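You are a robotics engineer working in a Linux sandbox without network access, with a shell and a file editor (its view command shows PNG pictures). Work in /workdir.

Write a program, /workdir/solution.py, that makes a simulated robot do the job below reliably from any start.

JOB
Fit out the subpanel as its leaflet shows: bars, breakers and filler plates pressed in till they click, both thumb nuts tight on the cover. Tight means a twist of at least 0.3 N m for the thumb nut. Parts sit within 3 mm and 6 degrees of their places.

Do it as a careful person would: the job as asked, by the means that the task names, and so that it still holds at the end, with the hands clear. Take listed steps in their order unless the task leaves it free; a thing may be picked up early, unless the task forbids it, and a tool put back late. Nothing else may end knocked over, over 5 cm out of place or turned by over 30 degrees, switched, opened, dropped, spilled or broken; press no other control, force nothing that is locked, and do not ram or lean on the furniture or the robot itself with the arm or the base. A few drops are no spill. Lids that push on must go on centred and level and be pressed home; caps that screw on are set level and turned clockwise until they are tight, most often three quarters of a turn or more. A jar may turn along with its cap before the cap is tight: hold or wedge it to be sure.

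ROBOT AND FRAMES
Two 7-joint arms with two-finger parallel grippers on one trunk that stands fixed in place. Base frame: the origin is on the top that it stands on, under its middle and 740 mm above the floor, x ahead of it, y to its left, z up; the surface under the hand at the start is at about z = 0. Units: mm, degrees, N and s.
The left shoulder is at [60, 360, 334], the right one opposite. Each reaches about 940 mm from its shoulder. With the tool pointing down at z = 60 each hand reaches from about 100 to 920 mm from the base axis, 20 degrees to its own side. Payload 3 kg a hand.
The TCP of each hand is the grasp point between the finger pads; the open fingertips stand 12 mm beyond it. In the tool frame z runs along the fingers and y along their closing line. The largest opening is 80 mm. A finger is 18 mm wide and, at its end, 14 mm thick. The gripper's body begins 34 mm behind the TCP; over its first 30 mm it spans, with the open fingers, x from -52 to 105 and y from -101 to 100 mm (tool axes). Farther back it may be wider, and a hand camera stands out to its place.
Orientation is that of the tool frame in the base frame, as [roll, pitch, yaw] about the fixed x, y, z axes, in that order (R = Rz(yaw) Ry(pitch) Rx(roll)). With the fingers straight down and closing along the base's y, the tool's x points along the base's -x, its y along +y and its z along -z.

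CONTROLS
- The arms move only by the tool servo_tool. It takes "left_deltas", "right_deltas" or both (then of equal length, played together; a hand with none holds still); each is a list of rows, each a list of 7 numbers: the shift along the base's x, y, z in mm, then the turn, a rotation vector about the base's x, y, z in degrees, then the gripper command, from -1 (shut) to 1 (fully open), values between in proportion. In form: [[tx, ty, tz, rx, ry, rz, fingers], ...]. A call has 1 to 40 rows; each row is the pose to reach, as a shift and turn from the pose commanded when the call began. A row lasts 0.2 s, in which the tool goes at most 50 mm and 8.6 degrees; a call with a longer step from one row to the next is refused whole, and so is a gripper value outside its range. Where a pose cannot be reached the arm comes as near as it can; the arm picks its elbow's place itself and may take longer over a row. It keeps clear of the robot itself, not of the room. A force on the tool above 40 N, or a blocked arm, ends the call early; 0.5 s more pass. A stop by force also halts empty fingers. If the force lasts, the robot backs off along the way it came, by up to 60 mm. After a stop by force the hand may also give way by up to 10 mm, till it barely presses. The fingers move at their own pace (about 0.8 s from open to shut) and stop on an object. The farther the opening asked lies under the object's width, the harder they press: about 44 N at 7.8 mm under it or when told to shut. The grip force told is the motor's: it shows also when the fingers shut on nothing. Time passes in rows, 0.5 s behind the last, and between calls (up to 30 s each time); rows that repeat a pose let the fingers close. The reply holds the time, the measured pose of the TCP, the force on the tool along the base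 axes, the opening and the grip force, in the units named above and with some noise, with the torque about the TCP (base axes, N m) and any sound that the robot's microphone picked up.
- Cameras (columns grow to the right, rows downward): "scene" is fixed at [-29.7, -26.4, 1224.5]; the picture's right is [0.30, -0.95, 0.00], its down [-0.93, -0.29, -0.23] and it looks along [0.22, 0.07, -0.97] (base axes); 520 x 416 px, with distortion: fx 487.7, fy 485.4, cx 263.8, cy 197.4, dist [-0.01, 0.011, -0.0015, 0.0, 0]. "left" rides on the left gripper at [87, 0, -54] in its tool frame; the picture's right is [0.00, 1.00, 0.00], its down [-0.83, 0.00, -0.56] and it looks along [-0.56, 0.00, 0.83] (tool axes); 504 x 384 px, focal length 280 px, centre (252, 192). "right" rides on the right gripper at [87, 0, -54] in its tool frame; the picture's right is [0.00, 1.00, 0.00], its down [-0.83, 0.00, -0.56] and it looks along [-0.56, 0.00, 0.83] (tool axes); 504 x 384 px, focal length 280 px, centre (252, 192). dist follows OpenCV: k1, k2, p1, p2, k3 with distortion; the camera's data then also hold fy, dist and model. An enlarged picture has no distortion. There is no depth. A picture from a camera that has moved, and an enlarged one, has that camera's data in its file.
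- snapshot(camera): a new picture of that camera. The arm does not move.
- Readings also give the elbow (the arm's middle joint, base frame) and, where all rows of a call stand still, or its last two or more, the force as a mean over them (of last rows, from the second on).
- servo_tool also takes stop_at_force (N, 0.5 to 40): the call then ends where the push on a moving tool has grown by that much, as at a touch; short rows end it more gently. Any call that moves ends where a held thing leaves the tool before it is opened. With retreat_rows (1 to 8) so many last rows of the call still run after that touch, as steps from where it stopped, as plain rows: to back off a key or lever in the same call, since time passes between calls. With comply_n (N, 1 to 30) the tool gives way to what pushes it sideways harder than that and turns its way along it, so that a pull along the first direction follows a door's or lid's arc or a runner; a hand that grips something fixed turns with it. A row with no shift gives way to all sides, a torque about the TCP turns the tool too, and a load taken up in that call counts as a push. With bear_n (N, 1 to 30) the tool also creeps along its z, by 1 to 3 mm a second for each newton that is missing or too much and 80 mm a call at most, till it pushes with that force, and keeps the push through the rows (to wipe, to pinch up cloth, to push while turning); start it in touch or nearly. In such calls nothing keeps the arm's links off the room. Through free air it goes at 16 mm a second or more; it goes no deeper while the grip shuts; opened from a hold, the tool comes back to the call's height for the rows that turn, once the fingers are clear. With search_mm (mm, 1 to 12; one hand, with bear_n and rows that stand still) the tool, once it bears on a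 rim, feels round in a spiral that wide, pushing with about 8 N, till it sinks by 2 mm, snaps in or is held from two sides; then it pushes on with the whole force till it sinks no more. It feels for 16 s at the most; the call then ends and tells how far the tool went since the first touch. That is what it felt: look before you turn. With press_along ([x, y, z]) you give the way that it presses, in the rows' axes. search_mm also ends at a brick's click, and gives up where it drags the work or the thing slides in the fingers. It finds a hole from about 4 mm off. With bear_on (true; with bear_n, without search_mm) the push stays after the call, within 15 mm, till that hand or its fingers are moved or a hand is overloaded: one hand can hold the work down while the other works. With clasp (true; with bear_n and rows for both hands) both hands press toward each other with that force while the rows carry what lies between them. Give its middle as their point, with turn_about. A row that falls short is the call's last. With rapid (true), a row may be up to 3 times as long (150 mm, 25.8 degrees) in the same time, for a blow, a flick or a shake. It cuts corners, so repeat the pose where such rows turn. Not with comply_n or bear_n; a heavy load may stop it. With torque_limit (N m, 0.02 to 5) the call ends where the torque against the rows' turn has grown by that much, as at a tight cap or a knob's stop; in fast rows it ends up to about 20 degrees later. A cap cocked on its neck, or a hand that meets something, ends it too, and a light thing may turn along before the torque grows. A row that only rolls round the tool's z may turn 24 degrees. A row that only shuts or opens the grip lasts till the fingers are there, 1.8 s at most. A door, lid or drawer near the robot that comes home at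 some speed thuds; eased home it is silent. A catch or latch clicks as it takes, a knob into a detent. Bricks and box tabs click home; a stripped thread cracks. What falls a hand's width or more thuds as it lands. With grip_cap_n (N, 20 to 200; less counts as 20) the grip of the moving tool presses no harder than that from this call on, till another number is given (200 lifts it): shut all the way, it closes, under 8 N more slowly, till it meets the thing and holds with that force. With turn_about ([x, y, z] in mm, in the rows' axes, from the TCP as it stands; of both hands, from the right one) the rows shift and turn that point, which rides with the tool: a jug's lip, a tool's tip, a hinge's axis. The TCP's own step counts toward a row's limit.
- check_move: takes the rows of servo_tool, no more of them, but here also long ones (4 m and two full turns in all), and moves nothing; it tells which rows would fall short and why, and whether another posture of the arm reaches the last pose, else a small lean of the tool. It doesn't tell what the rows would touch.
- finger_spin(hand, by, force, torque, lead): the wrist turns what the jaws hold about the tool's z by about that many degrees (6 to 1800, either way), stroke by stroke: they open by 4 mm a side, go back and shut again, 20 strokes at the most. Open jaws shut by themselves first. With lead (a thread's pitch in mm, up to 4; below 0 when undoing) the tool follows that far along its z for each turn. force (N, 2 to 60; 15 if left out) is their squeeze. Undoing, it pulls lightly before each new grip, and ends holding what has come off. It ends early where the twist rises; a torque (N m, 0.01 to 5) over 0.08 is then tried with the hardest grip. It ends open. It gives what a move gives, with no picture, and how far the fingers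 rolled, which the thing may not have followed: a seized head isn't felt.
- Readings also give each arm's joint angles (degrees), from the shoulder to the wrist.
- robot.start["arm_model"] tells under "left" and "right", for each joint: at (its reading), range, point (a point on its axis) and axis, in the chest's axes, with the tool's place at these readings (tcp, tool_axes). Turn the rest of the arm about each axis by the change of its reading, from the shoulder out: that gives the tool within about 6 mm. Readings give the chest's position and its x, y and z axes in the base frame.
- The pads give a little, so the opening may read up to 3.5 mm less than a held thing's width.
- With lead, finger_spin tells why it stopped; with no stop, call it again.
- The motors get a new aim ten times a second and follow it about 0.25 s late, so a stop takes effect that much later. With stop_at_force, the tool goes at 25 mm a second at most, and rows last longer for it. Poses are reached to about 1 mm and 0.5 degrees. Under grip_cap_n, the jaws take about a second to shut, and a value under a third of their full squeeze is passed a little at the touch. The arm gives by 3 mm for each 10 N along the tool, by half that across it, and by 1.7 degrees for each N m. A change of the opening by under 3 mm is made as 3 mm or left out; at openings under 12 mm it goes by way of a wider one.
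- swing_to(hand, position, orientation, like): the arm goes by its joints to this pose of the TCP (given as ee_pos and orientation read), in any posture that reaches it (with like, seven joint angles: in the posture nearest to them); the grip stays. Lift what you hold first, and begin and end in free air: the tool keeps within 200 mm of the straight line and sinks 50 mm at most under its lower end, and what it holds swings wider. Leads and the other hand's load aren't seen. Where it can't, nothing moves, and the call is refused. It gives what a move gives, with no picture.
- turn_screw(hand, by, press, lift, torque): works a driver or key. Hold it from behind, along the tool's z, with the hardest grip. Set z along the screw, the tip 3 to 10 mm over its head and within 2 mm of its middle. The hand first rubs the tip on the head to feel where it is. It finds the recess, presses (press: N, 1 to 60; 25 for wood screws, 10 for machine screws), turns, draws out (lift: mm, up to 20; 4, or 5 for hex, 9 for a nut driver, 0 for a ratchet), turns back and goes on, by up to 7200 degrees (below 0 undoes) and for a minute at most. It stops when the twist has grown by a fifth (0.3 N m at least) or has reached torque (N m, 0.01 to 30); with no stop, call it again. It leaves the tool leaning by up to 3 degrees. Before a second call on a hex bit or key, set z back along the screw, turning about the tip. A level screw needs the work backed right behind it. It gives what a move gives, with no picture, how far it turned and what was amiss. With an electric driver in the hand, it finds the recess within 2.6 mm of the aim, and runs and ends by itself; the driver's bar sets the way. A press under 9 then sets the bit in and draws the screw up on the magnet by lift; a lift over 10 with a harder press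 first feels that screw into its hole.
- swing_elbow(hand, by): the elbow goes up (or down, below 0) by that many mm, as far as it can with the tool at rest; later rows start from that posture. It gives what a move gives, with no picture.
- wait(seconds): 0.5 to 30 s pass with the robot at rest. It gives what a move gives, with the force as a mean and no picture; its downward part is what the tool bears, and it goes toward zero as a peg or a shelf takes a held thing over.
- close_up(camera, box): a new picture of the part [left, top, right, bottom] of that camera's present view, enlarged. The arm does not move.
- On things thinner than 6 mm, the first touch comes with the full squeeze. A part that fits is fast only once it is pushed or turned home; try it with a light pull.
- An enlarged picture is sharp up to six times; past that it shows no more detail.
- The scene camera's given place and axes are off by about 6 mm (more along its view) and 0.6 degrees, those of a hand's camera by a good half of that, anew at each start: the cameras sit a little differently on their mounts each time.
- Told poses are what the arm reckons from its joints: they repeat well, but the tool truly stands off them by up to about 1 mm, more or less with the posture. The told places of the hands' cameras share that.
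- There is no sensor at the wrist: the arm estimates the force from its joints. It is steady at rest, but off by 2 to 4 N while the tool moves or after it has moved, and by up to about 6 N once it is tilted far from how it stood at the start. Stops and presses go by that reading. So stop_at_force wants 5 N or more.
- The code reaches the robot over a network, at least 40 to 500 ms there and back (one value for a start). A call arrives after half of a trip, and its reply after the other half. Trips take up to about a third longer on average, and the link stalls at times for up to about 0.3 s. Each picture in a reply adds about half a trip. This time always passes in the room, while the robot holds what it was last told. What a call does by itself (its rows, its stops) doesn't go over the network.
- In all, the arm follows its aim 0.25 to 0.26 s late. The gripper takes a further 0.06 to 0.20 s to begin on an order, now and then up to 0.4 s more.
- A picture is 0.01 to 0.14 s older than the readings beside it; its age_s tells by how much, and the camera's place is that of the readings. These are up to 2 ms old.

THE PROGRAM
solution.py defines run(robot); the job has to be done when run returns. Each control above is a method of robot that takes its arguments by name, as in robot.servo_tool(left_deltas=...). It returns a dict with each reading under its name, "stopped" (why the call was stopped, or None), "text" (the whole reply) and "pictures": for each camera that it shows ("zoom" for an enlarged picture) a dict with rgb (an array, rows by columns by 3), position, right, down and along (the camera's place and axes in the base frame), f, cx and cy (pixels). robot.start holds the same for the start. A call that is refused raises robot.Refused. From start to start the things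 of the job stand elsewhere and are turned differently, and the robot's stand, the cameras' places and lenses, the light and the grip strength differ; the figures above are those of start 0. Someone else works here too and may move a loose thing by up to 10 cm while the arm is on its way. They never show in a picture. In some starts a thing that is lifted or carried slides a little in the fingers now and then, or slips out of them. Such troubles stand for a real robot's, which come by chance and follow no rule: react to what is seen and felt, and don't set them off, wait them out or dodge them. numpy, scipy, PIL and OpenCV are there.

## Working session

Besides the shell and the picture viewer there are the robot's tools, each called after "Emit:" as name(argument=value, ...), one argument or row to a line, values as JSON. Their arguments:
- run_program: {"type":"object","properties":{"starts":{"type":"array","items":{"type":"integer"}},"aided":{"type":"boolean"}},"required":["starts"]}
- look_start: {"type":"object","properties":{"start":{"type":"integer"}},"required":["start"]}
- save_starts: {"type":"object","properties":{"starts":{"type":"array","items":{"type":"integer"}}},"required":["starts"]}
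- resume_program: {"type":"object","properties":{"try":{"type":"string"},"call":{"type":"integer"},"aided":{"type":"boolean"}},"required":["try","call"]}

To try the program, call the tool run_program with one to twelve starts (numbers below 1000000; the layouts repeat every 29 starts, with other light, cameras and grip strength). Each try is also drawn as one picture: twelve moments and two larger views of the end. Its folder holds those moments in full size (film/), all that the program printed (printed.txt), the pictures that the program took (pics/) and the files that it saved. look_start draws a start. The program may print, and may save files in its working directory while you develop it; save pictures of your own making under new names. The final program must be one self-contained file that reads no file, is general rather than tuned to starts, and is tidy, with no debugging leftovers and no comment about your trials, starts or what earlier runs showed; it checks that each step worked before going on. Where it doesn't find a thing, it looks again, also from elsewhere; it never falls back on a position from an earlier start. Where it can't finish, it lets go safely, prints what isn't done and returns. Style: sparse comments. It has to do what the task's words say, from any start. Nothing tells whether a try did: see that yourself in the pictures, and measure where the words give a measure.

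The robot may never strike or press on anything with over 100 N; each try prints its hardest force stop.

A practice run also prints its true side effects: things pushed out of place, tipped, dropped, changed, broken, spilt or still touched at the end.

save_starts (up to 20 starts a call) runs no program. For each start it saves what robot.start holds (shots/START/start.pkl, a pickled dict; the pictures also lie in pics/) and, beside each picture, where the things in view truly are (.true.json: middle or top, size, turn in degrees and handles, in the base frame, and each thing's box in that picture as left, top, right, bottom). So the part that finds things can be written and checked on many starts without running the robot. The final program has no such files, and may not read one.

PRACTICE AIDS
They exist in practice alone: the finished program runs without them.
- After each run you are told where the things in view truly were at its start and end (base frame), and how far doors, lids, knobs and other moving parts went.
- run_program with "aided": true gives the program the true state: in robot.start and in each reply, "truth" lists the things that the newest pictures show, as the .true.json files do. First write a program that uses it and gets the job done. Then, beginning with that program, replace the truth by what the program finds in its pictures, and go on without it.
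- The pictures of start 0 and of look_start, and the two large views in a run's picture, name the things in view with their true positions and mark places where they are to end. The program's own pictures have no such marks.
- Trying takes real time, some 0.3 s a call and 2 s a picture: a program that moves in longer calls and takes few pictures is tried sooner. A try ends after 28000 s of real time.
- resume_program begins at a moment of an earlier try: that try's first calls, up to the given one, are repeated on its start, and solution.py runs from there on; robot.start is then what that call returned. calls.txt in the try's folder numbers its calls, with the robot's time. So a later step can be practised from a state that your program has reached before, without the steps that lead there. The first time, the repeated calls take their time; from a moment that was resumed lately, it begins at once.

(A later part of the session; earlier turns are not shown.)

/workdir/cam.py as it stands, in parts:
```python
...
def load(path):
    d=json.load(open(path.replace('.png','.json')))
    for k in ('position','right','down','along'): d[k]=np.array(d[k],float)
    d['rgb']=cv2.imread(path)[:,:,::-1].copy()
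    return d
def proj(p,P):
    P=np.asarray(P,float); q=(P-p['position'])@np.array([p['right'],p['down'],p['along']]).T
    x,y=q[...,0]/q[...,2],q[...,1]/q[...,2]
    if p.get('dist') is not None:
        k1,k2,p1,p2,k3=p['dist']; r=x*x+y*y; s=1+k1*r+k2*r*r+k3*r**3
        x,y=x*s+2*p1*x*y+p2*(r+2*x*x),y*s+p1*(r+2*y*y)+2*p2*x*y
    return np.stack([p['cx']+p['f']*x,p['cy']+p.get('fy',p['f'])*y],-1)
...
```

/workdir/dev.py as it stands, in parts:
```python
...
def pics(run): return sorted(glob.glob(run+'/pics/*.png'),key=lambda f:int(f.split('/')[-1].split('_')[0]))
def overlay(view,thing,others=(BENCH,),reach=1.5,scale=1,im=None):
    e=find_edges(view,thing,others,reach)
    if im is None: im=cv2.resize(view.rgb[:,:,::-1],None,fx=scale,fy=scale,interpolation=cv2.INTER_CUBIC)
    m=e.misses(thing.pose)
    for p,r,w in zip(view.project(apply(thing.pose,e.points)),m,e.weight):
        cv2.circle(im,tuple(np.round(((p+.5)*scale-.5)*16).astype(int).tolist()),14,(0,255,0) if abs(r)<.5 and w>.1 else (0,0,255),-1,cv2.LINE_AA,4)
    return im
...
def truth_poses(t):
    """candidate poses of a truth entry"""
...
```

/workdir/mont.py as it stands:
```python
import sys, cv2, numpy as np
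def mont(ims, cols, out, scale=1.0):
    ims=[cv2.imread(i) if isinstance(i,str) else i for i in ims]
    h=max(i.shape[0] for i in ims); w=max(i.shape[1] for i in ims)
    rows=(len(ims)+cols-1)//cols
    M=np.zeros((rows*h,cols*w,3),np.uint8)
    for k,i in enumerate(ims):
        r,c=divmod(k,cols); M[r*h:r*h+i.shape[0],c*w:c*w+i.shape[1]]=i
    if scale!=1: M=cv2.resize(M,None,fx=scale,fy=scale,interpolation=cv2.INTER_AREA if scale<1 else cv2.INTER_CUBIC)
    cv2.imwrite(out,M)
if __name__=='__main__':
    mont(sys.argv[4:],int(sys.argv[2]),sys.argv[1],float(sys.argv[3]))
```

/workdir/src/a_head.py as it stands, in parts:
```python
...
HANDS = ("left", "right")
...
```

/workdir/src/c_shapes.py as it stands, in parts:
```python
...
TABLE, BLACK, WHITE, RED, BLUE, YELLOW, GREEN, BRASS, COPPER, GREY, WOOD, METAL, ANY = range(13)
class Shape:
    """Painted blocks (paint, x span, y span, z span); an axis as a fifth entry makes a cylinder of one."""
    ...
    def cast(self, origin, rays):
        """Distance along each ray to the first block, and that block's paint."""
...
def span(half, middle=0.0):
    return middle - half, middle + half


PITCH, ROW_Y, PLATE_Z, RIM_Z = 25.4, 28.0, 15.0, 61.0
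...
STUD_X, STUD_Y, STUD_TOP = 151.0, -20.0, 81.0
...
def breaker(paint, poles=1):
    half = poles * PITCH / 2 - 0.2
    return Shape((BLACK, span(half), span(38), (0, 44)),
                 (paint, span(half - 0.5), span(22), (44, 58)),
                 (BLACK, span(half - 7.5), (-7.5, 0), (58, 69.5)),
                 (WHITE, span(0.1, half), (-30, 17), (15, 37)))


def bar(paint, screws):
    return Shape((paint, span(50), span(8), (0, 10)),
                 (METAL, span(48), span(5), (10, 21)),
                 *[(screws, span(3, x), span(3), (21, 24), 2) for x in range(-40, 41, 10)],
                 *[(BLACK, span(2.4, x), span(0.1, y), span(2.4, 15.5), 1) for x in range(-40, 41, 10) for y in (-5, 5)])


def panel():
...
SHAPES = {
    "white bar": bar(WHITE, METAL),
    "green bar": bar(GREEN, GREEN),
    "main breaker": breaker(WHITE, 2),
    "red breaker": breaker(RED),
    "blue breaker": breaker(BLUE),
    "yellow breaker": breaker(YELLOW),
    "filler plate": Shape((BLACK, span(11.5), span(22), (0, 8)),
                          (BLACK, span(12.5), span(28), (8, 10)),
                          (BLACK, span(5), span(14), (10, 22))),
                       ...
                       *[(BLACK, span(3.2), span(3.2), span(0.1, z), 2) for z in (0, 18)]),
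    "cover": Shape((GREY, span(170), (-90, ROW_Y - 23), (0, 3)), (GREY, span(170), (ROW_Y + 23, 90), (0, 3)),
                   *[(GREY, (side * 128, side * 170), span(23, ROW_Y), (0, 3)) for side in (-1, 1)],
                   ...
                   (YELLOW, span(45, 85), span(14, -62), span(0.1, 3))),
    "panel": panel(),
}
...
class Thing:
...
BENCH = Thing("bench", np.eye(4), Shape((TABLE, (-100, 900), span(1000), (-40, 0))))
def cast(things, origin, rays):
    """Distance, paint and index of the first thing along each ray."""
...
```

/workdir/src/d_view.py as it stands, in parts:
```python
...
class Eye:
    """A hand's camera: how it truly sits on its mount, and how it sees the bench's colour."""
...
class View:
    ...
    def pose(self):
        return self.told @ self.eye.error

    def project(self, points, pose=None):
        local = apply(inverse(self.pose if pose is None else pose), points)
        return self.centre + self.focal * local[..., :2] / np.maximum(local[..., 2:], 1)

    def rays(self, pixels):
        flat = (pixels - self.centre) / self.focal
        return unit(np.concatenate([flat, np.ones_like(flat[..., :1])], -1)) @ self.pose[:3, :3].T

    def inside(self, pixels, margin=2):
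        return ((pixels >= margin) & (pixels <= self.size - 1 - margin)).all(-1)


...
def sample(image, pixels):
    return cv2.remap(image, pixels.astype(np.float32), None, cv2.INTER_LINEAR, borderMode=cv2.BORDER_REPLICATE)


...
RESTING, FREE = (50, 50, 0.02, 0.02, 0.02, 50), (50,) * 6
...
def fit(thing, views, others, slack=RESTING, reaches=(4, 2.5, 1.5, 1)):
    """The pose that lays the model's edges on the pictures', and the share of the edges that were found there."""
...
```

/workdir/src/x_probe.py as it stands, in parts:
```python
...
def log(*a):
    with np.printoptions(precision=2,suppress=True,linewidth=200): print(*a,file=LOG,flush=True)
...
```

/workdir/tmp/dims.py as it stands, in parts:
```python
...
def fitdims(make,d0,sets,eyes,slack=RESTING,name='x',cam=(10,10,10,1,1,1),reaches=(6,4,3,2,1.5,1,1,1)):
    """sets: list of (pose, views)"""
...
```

View /workdir/tmp/a.png

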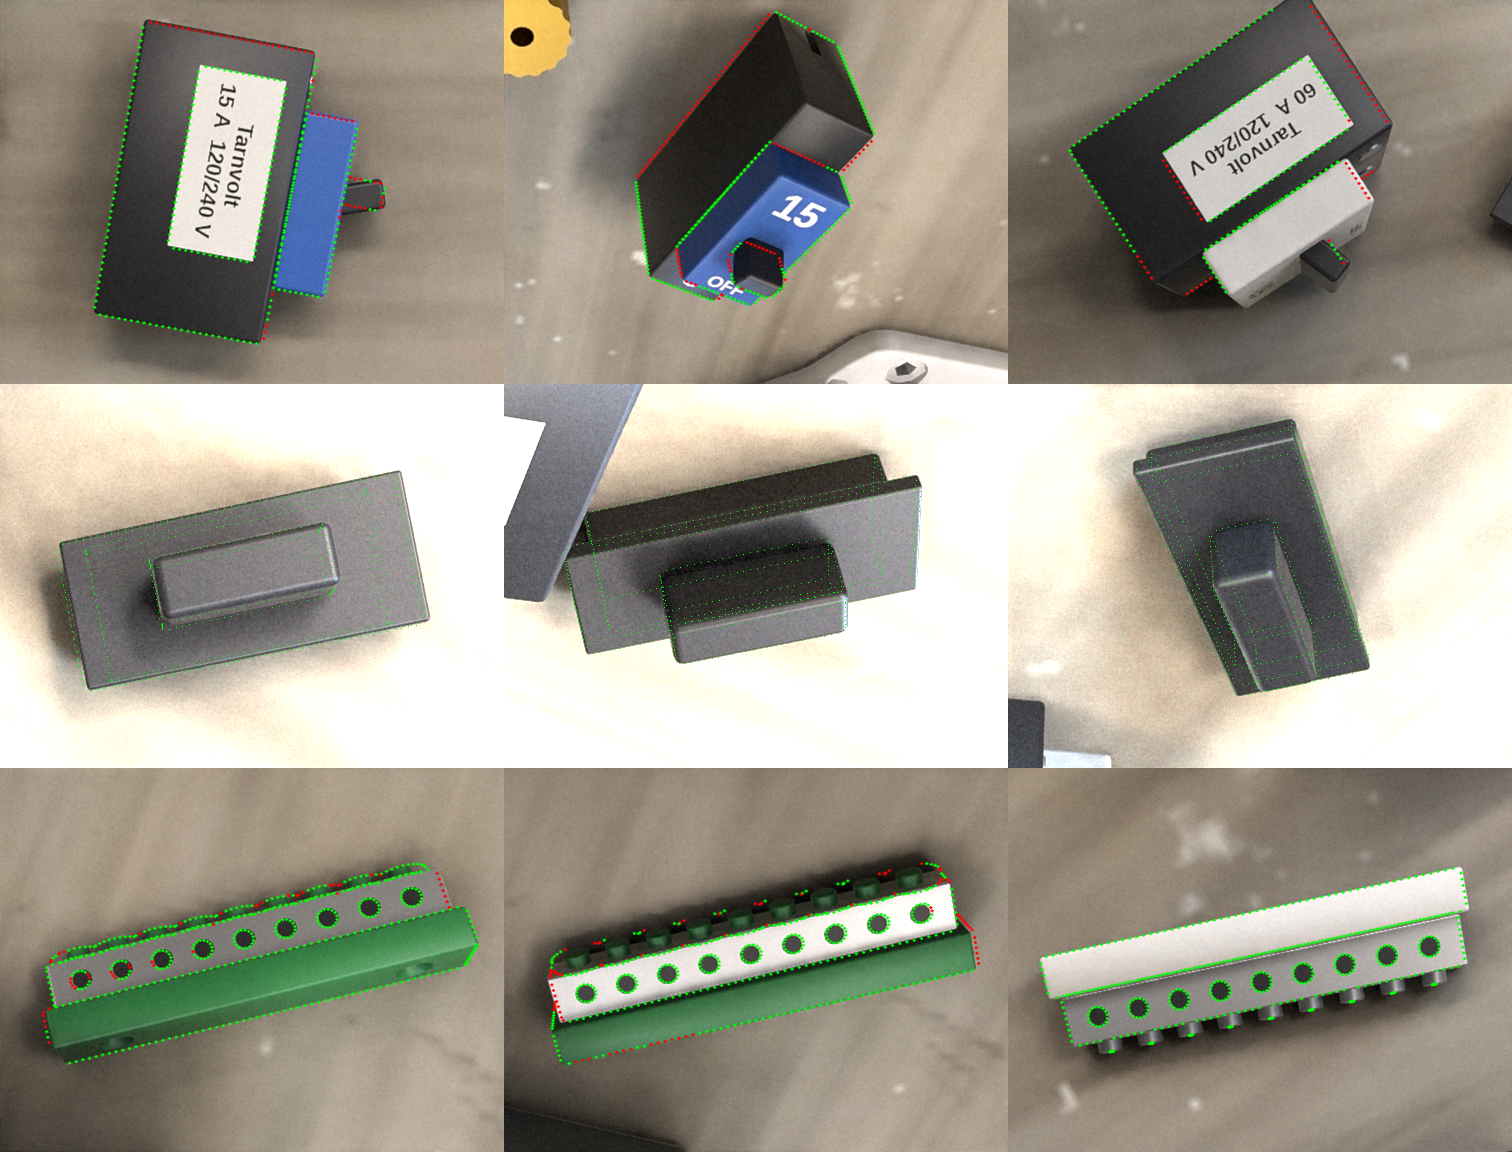

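```bash
cd /workdir && python3 - <<'E'
s=open('src/c_shapes.py').read()
s=s.replace("(paint, span(half - 0.5), span(22), (44, 58))","(paint, span(half), span(23), (44, 58))").replace("(BLACK, span(half - 7.5), (-7.5, 0), (58, 69.5))","(BLACK, span(half - 6.3), (-8.5, -1), (58, 69))").replace("(-30, 17), (15, 37)","(-29.5, 17.5), (15.6, 38)")
s=s.replace("(METAL, span(48), span(5), (10, 21))","(METAL, span(48), span(5.5), (10, 21.5))").replace("(21, 24), 2)","(21.5, 24), 2)").replace("span(2.4, x), span(0.1, y), span(2.4, 15.5), 1) for x in range(-40, 41, 10) for y in (-5, 5)]","span(2.3, x), span(0.1, y), span(2.3, 15.8), 1) for x in range(-40, 41, 10) for y in (-5.5, 5.5)]")
s=s.replace("span(11.5), span(22), (0, 8)","span(11), span(23.3), (0, 7.5)").replace("span(12.5), span(28), (8, 10)","span(12.4), span(28), (7.5, 10)")
open('src/c_shapes.py','w').write(s)
E
cat > tmp/dims3.py <<'E'
import sys; sys.path.insert(0,'tmp')
from dims import *
def mk_c(W,H,wx,w0,w1,hl,hy,hw,hz,ax,al,ay,aw,bx,bl,by,bw,sx,sy,sr):
    T=3
    return Shape((GREY,span(W),(-H,w0),(0,T)),(GREY,span(W),(w1,H),(0,T)),*[(GREY,(s*wx,s*W),(w0,w1),(0,T)) for s in (-1,1)],(BLACK,span(hl),span(hw,hy),(T,hz)),(WHITE,span(al,ax),span(aw,ay),span(.1,T)),(YELLOW,span(bl,bx),span(bw,by),span(.1,T)),*[(ANY,span(sr,s*sx),span(sr,sy),span(.1,T),2) for s in (-1,1)])
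sets=[];eyes=[];DB=[]
for r in sorted(glob.glob('runs/008_*')):
    T=json.load(open(r+'/truth.json')); fs=pics(r)[3:]
    E={h:Eye() for h in HANDS}; meds={h:[] for h in HANDS}
    for f in fs:
        if 'zoom' in f: continue
        h=f.split('_')[-1][:-4]; v=View(load(f),E[h])
        x,y=np.meshgrid(np.arange(100,560,10),np.arange(-500,600,10)); uv=v.project(np.stack([x,y,0*x],-1)); ok=v.inside(uv)&(uv[...,1]<270)
        c=sample(v.smooth,uv)[ok]; meds[h].append(np.median(c,0))
    print(r,*[np.array(meds[h]).round().astype(int).tolist() for h in HANDS])
    for h in HANDS: E[h].bench=np.mean(meds[h],0)
    for f in fs:
        if 'zoom' not in f: h=f.split('_')[-1][:-4]; continue
        v=View(load(f),E[h])
        c=[t for t in T if truth_poses(t)[1] and (('cover' in t['name'])==(v.focal<650))]
        t=min(c,key=lambda t:np.linalg.norm(v.project(t['centre'])-v.size/2))
        n,ps=truth_poses(t)
        res=[fit(Thing(n,p),[v],[BENCH],reaches=(8,5)) for p in ps]
        res=sorted(res,key=lambda x:-x[1])[:3]
        p,s=max([fit(Thing(n,p),[v],[BENCH],slack=(50,50,.02,50,50,50) if n=='cover' else RESTING,reaches=(8,5,3,2,1)) for p,_ in res],key=lambda x:x[1])
        DB.append((f,h,E[h].bench,n,p,s))
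        if n=='cover': sets.append((p,[v])); eyes.append(E[h])
pickle.dump(DB,open('tmp/db.pkl','wb'))
for n in SHAPES: print(n,np.sort([d[5] for d in DB if d[3]==n])[:12])
sh,ps=fitdims(mk_c,dict(W=170,H=90,wx=128,w0=4,w1=52,hl=35,hy=-20,hw=7,hz=25,ax=-85,al=45,ay=-62,aw=14,bx=85,bl=45,by=-62,bw=14,sx=151,sy=-20,sr=4),sets,eyes,slack=FREE,cam=(.01,)*6)
mont([overlay(s[1][0],Thing('c',p,sh)) for s,p in zip(sets[:6],ps)],3,'tmp/a.png')
E
time python3 tmp/dims3.py
```

```text
runs/008_start60 [[142, 133, 115], [131, 124, 106], [125, 117, 101]] [[78, 74, 62], [76, 72, 62], [81, 76, 64], [82, 77, 65]]
runs/008_start61 [[133, 121, 108], [107, 98, 89], [108, 98, 88]] [[154, 143, 126], [164, 153, 138], [181, 167, 148], [156, 143, 127]]
runs/008_start63 [[147, 133, 114], [118, 109, 93], [131, 118, 101]] [[103, 101, 94], [119, 116, 109], [119, 116, 107], [111, 108, 99]]
runs/008_start66 [[143, 136, 114], [141, 136, 109], [128, 122, 99]] [[131, 126, 106], [128, 125, 105], [118, 114, 97], [131, 127, 107]]
runs/008_start67 [[124, 118, 104], [98, 96, 86], [101, 97, 88]] [[95, 89, 79], [93, 90, 81], [108, 101, 90], [98, 93, 84]]
runs/008_start68 [[123, 114, 103], [119, 109, 97], [122, 113, 100]] [[112, 102, 91], [116, 108, 97], [105, 96, 84], [97, 89, 80]]
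runs/008_start70 [[112, 104, 93], [105, 99, 88], [90, 84, 76]] [[111, 103, 90], [108, 100, 90], [125, 115, 101], [102, 94, 83]]
runs/008_start71 [[138, 125, 104], [127, 115, 93], [127, 114, 93]] [[115, 105, 88], [109, 102, 86], [94, 86, 73], [108, 99, 84]]
runs/008_start74 [[116, 108, 99], [99, 92, 86], [85, 81, 75]] [[92, 88, 83], [90, 88, 84], [101, 97, 91], [93, 90, 84]]
runs/008_start75 [[144, 134, 118], [137, 128, 110], [125, 115, 100]] [[119, 109, 93], [116, 106, 91], [113, 105, 90], [110, 100, 87]]
runs/008_start77 [[144, 142, 127], [145, 141, 128], [140, 137, 122]] [[121, 120, 101], [104, 106, 92], [120, 119, 100], [113, 113, 95]]
runs/008_start78 [[143, 134, 118], [111, 104, 94], [108, 98, 86]] [[108, 98, 84], [102, 92, 81], [103, 93, 81], [109, 99, 87]]
white bar [0.42 0.45 0.47 0.62 0.76 0.78 0.83 0.83 0.84 0.87 0.87 0.89]
green bar [0.56 0.66 0.69 0.73 0.77 0.81 0.87 0.87 0.88 0.9  0.94 0.97]
main breaker [0.7  0.78 0.83 0.83 0.85 0.91 0.92 0.93 0.94 0.97 0.97 0.97]
red breaker [0.63 0.74 0.74 0.76 0.77 0.78 0.79 0.83 0.83 0.84 0.84 0.85]
blue breaker [0.35 0.65 0.67 0.72 0.73 0.74 0.78 0.79 0.79 0.8  0.8  0.8 ]
yellow breaker [0.65 0.77 0.78 0.78 0.78 0.79 0.8  0.83 0.91 0.93 0.95 0.97]
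filler plate [0.54 0.84 0.9  0.9  0.9  0.9  0.92 0.94 0.96 0.99 1.   1.  ]
thumb nut [0.76 0.76 0.78 0.79 0.79 0.81 0.82 0.83 0.92 0.93 0.93 0.94]
cover [0.51 0.51 0.53 0.55 0.56 0.58 0.58 0.6  0.6  0.64 0.65 0.66]
panel []
x median 0.092 {'W': 173.14, 'H': 91.68, 'wx': 130.79, 'w0': 4.0, 'w1': 53.47, 'hl': 35.23, 'hy': -21.33, 'hw': 7.05, 'hz': 22.6, 'ax': -86.59, 'al': 45.96, 'ay': -65.14, 'aw': 14.4, 'bx': 86.51, 'bl': 45.45, 'by': -65.12, 'bw': 13.88, 'sx': 153.65, 'sy': -20.32, 'sr': 3.71}
real	0m44.571s
user	0m45.542s
sys	0m0.200s
```

View /workdir/tmp/a.png

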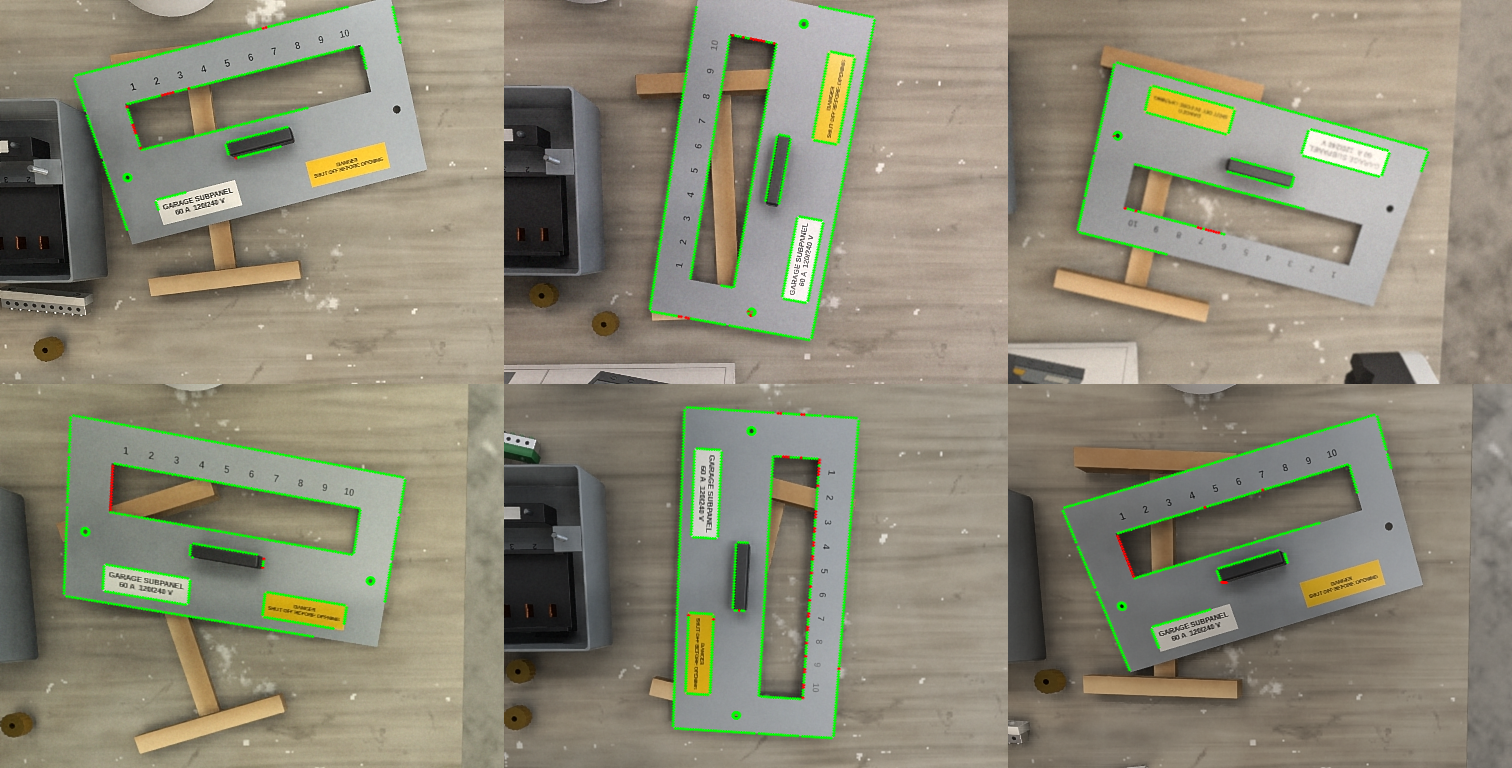

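```bash
cd /workdir && python3 - <<'E'
s=open('src/c_shapes.py').read()
a=s.index('    "cover": Shape('); b=s.index('    "panel": panel()')
s=s[:a]+'''    "cover": Shape((GREY, span(170), (-90, ROW_Y - 24.3), (0, 3)), (GREY, span(170), (ROW_Y + 24.3, 90), (0, 3)),
                   *[(GREY, (side * 128.4, side * 170), span(24.3, ROW_Y), (0, 3)) for side in (-1, 1)],
                   *[(ANY, span(3.6, side * STUD_X), span(3.6, STUD_Y), span(0.1, 3), 2) for side in (-1, 1)],
                   (BLACK, span(35), span(7, -21), (3, 25)),
                   (WHITE, span(45, -85), span(14, -64), span(0.1, 3)),
                   (YELLOW, span(45, 85), span(14, -64), span(0.1, 3))),
'''+s[b:]
open('src/c_shapes.py','w').write(s)
E
cat > tmp/col.py <<'E'
import sys; sys.path.insert(0,'.')
from dev import *
DB=pickle.load(open('tmp/db.pkl','rb'))
S={k:[] for k in range(13)}; ratio=[]
g=np.stack(np.meshgrid(np.arange(1,504,3),np.arange(1,384,3)),-1)
def add(v,things,n=120):
    _,pt,_=cast(things+[v.fingers,BENCH],v.pose[:3,3],v.rays(g.reshape(-1,2))); pt=pt.reshape(g.shape[:2])
    c=sample(v.smooth,g); tb=np.median(c[pt==TABLE],0)
    for k in np.unique(pt):
        m=cv2.erode((pt==k).astype(np.uint8),np.ones((3,3)))>0
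        if k==TABLE: m&=cv2.dilate((pt!=k).astype(np.uint8),np.ones((15,15)))>0
        if m.any(): S[k].append((c[m][np.random.randint(m.sum(),size=n)]+6)/(tb+6))
    return tb
for f,h,bench,n,p,s in DB:
    if s<.7 and n!='cover': continue
    v=View(load(f),Eye()); ratio.append(add(v,[Thing(n,p)],600 if n=='cover' else 120)/bench)
ratio=np.log(ratio); print(np.percentile(ratio.mean(1),[1,10,50,90,99]),(ratio-ratio.mean(1,keepdims=True)).std(0))
im=np.full((700,1400,3),255,np.uint8)
cols=[(120,160,190),(0,0,0),(255,0,255),(0,0,255),(255,0,0),(0,220,255),(0,160,0),(0,100,140),(0,80,255),(200,200,0),(50,50,50),(150,150,150)]
for k in range(12):
    if not S[k]: continue
    L=np.log(np.concatenate(S[k])); F=np.c_[L.mean(1),L[:,0]-L[:,1],L[:,1]-L[:,2]]
    print(k,np.exp(np.median(L,0)),*np.percentile(F,[2,10,50,90,98],axis=0).T)
    for l,a,b in F[np.random.randint(len(F),size=1500)]:
        cv2.circle(im,(int(330+a*200),int(400-b*200)),1,cols[k],-1); cv2.circle(im,(int(1150+l*250),int(400-b*200)),1,cols[k],-1)
cv2.imwrite('tmp/a.png',im)
E
python3 tmp/col.py
```

```text
[-0.27 -0.06  0.08  0.26  0.38] [0.01 0.   0.01]
0 [0.9  0.9  0.89] [-0.82 -0.46 -0.11  0.08  0.17] [-0.03 -0.02  0.    0.03  0.14] [-0.05 -0.02 -0.    0.03  0.2 ]
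1 [0.45 0.47 0.53] [-2.88 -1.71 -0.73 -0.39 -0.24] [-0.09 -0.07 -0.06  0.02  0.34] [-0.16 -0.14 -0.12  0.    0.59]
2 [1.49 1.58 1.71] [-0.09  0.14  0.47  0.61  0.68] [-0.08 -0.07 -0.05 -0.04 -0.01] [-0.11 -0.1  -0.08 -0.06 -0.03]
3 [1.3  0.52 0.55] [-0.99 -0.54 -0.32 -0.15 -0.09] [0.33 0.69 0.9  1.09 1.13] [-0.1  -0.08 -0.05 -0.    0.04]
4 [0.49 0.77 1.46] [-0.81 -0.33 -0.19 -0.07 -0.  ] [-0.6  -0.58 -0.41 -0.32 -0.18] [-0.72 -0.71 -0.63 -0.57 -0.42]
5 [1.45 1.25 0.38] [-0.64 -0.4  -0.15  0.24  0.61] [-0.06  0.07  0.15  0.17  0.2 ] [-0.09  0.52  1.18  1.6   1.76]
6 [0.53 1.02 0.75] [-1.15 -0.89 -0.3  -0.08  0.06] [-0.83 -0.77 -0.62 -0.5  -0.37] [0.2  0.24 0.3  0.4  0.43]
7 [1.3  1.09 0.56] [-0.55 -0.4  -0.07  0.19  0.44] [-0.06  0.11  0.17  0.2   0.21] [0.28 0.55 0.69 0.73 0.76]
9 [1.04 1.13 1.29] [-0.18 -0.08  0.14  0.26  0.29] [-0.1  -0.1  -0.09 -0.08 -0.07] [-0.15 -0.15 -0.13 -0.12 -0.11]
11 [1.65 1.73 1.91] [-0.07  0.12  0.57  0.79  0.83] [-0.09 -0.08 -0.05 -0.01 -0.  ] [-0.16 -0.15 -0.11 -0.08 -0.06]
```

View /workdir/tmp/a.png

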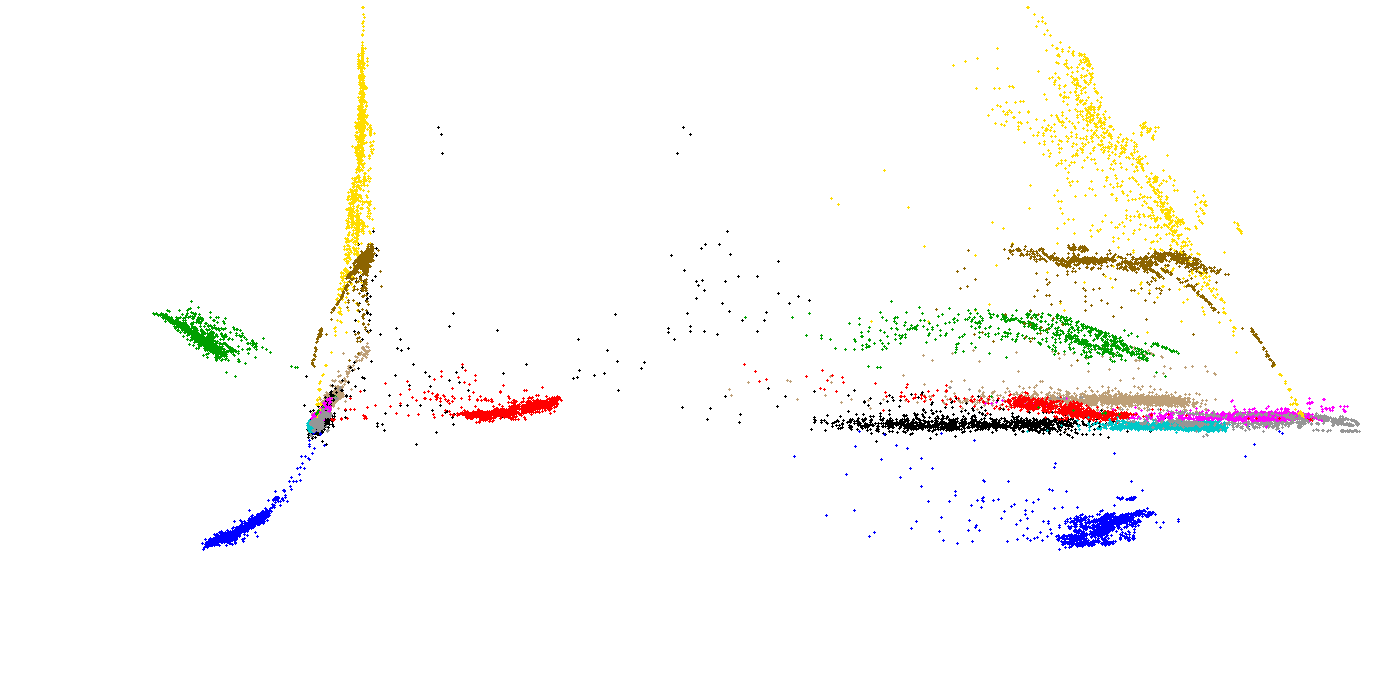

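```bash
cd /workdir && python3 - <<'E'
from cam import *
from mont import mont
fs=['runs/008_start61/pics/'+f for f in sorted(__import__('os').listdir('runs/008_start61/pics')) if f.endswith('png') and 'zoom' not in f]
L=[load(fs[5]),load(fs[9]),load('runs/004_start0/pics/010_left.png'),load('runs/006_start29/pics/009_left.png'),load('runs/006_start29/pics/019_left.png'),pickle.load(open('shots/1/start.pkl','rb'))['pictures']['scene']]
ims=[]
for p in L:
    c=proj(p,[0,0,50]); x0,y0=np.clip(c-60,0,np.array(p['rgb'].shape[1::-1])-120).astype(int)
    im=cv2.resize(p['rgb'][y0:y0+120,x0:x0+120,::-1],None,fx=3.5,fy=3.5,interpolation=cv2.INTER_CUBIC)
    for z,col in ((0,(0,255,0)),(60,(0,255,255)),(120,(0,0,255))):
        q=proj(p,[[40,40,z],[40,-40,z],[-40,-40,z],[-40,40,z]])
        cv2.polylines(im,[((q-[x0,y0])*3.5).astype(np.int32)],True,col)
    ims.append(im)
mont(ims,3,'tmp/a.png')
E
```

```text
(no output)
```

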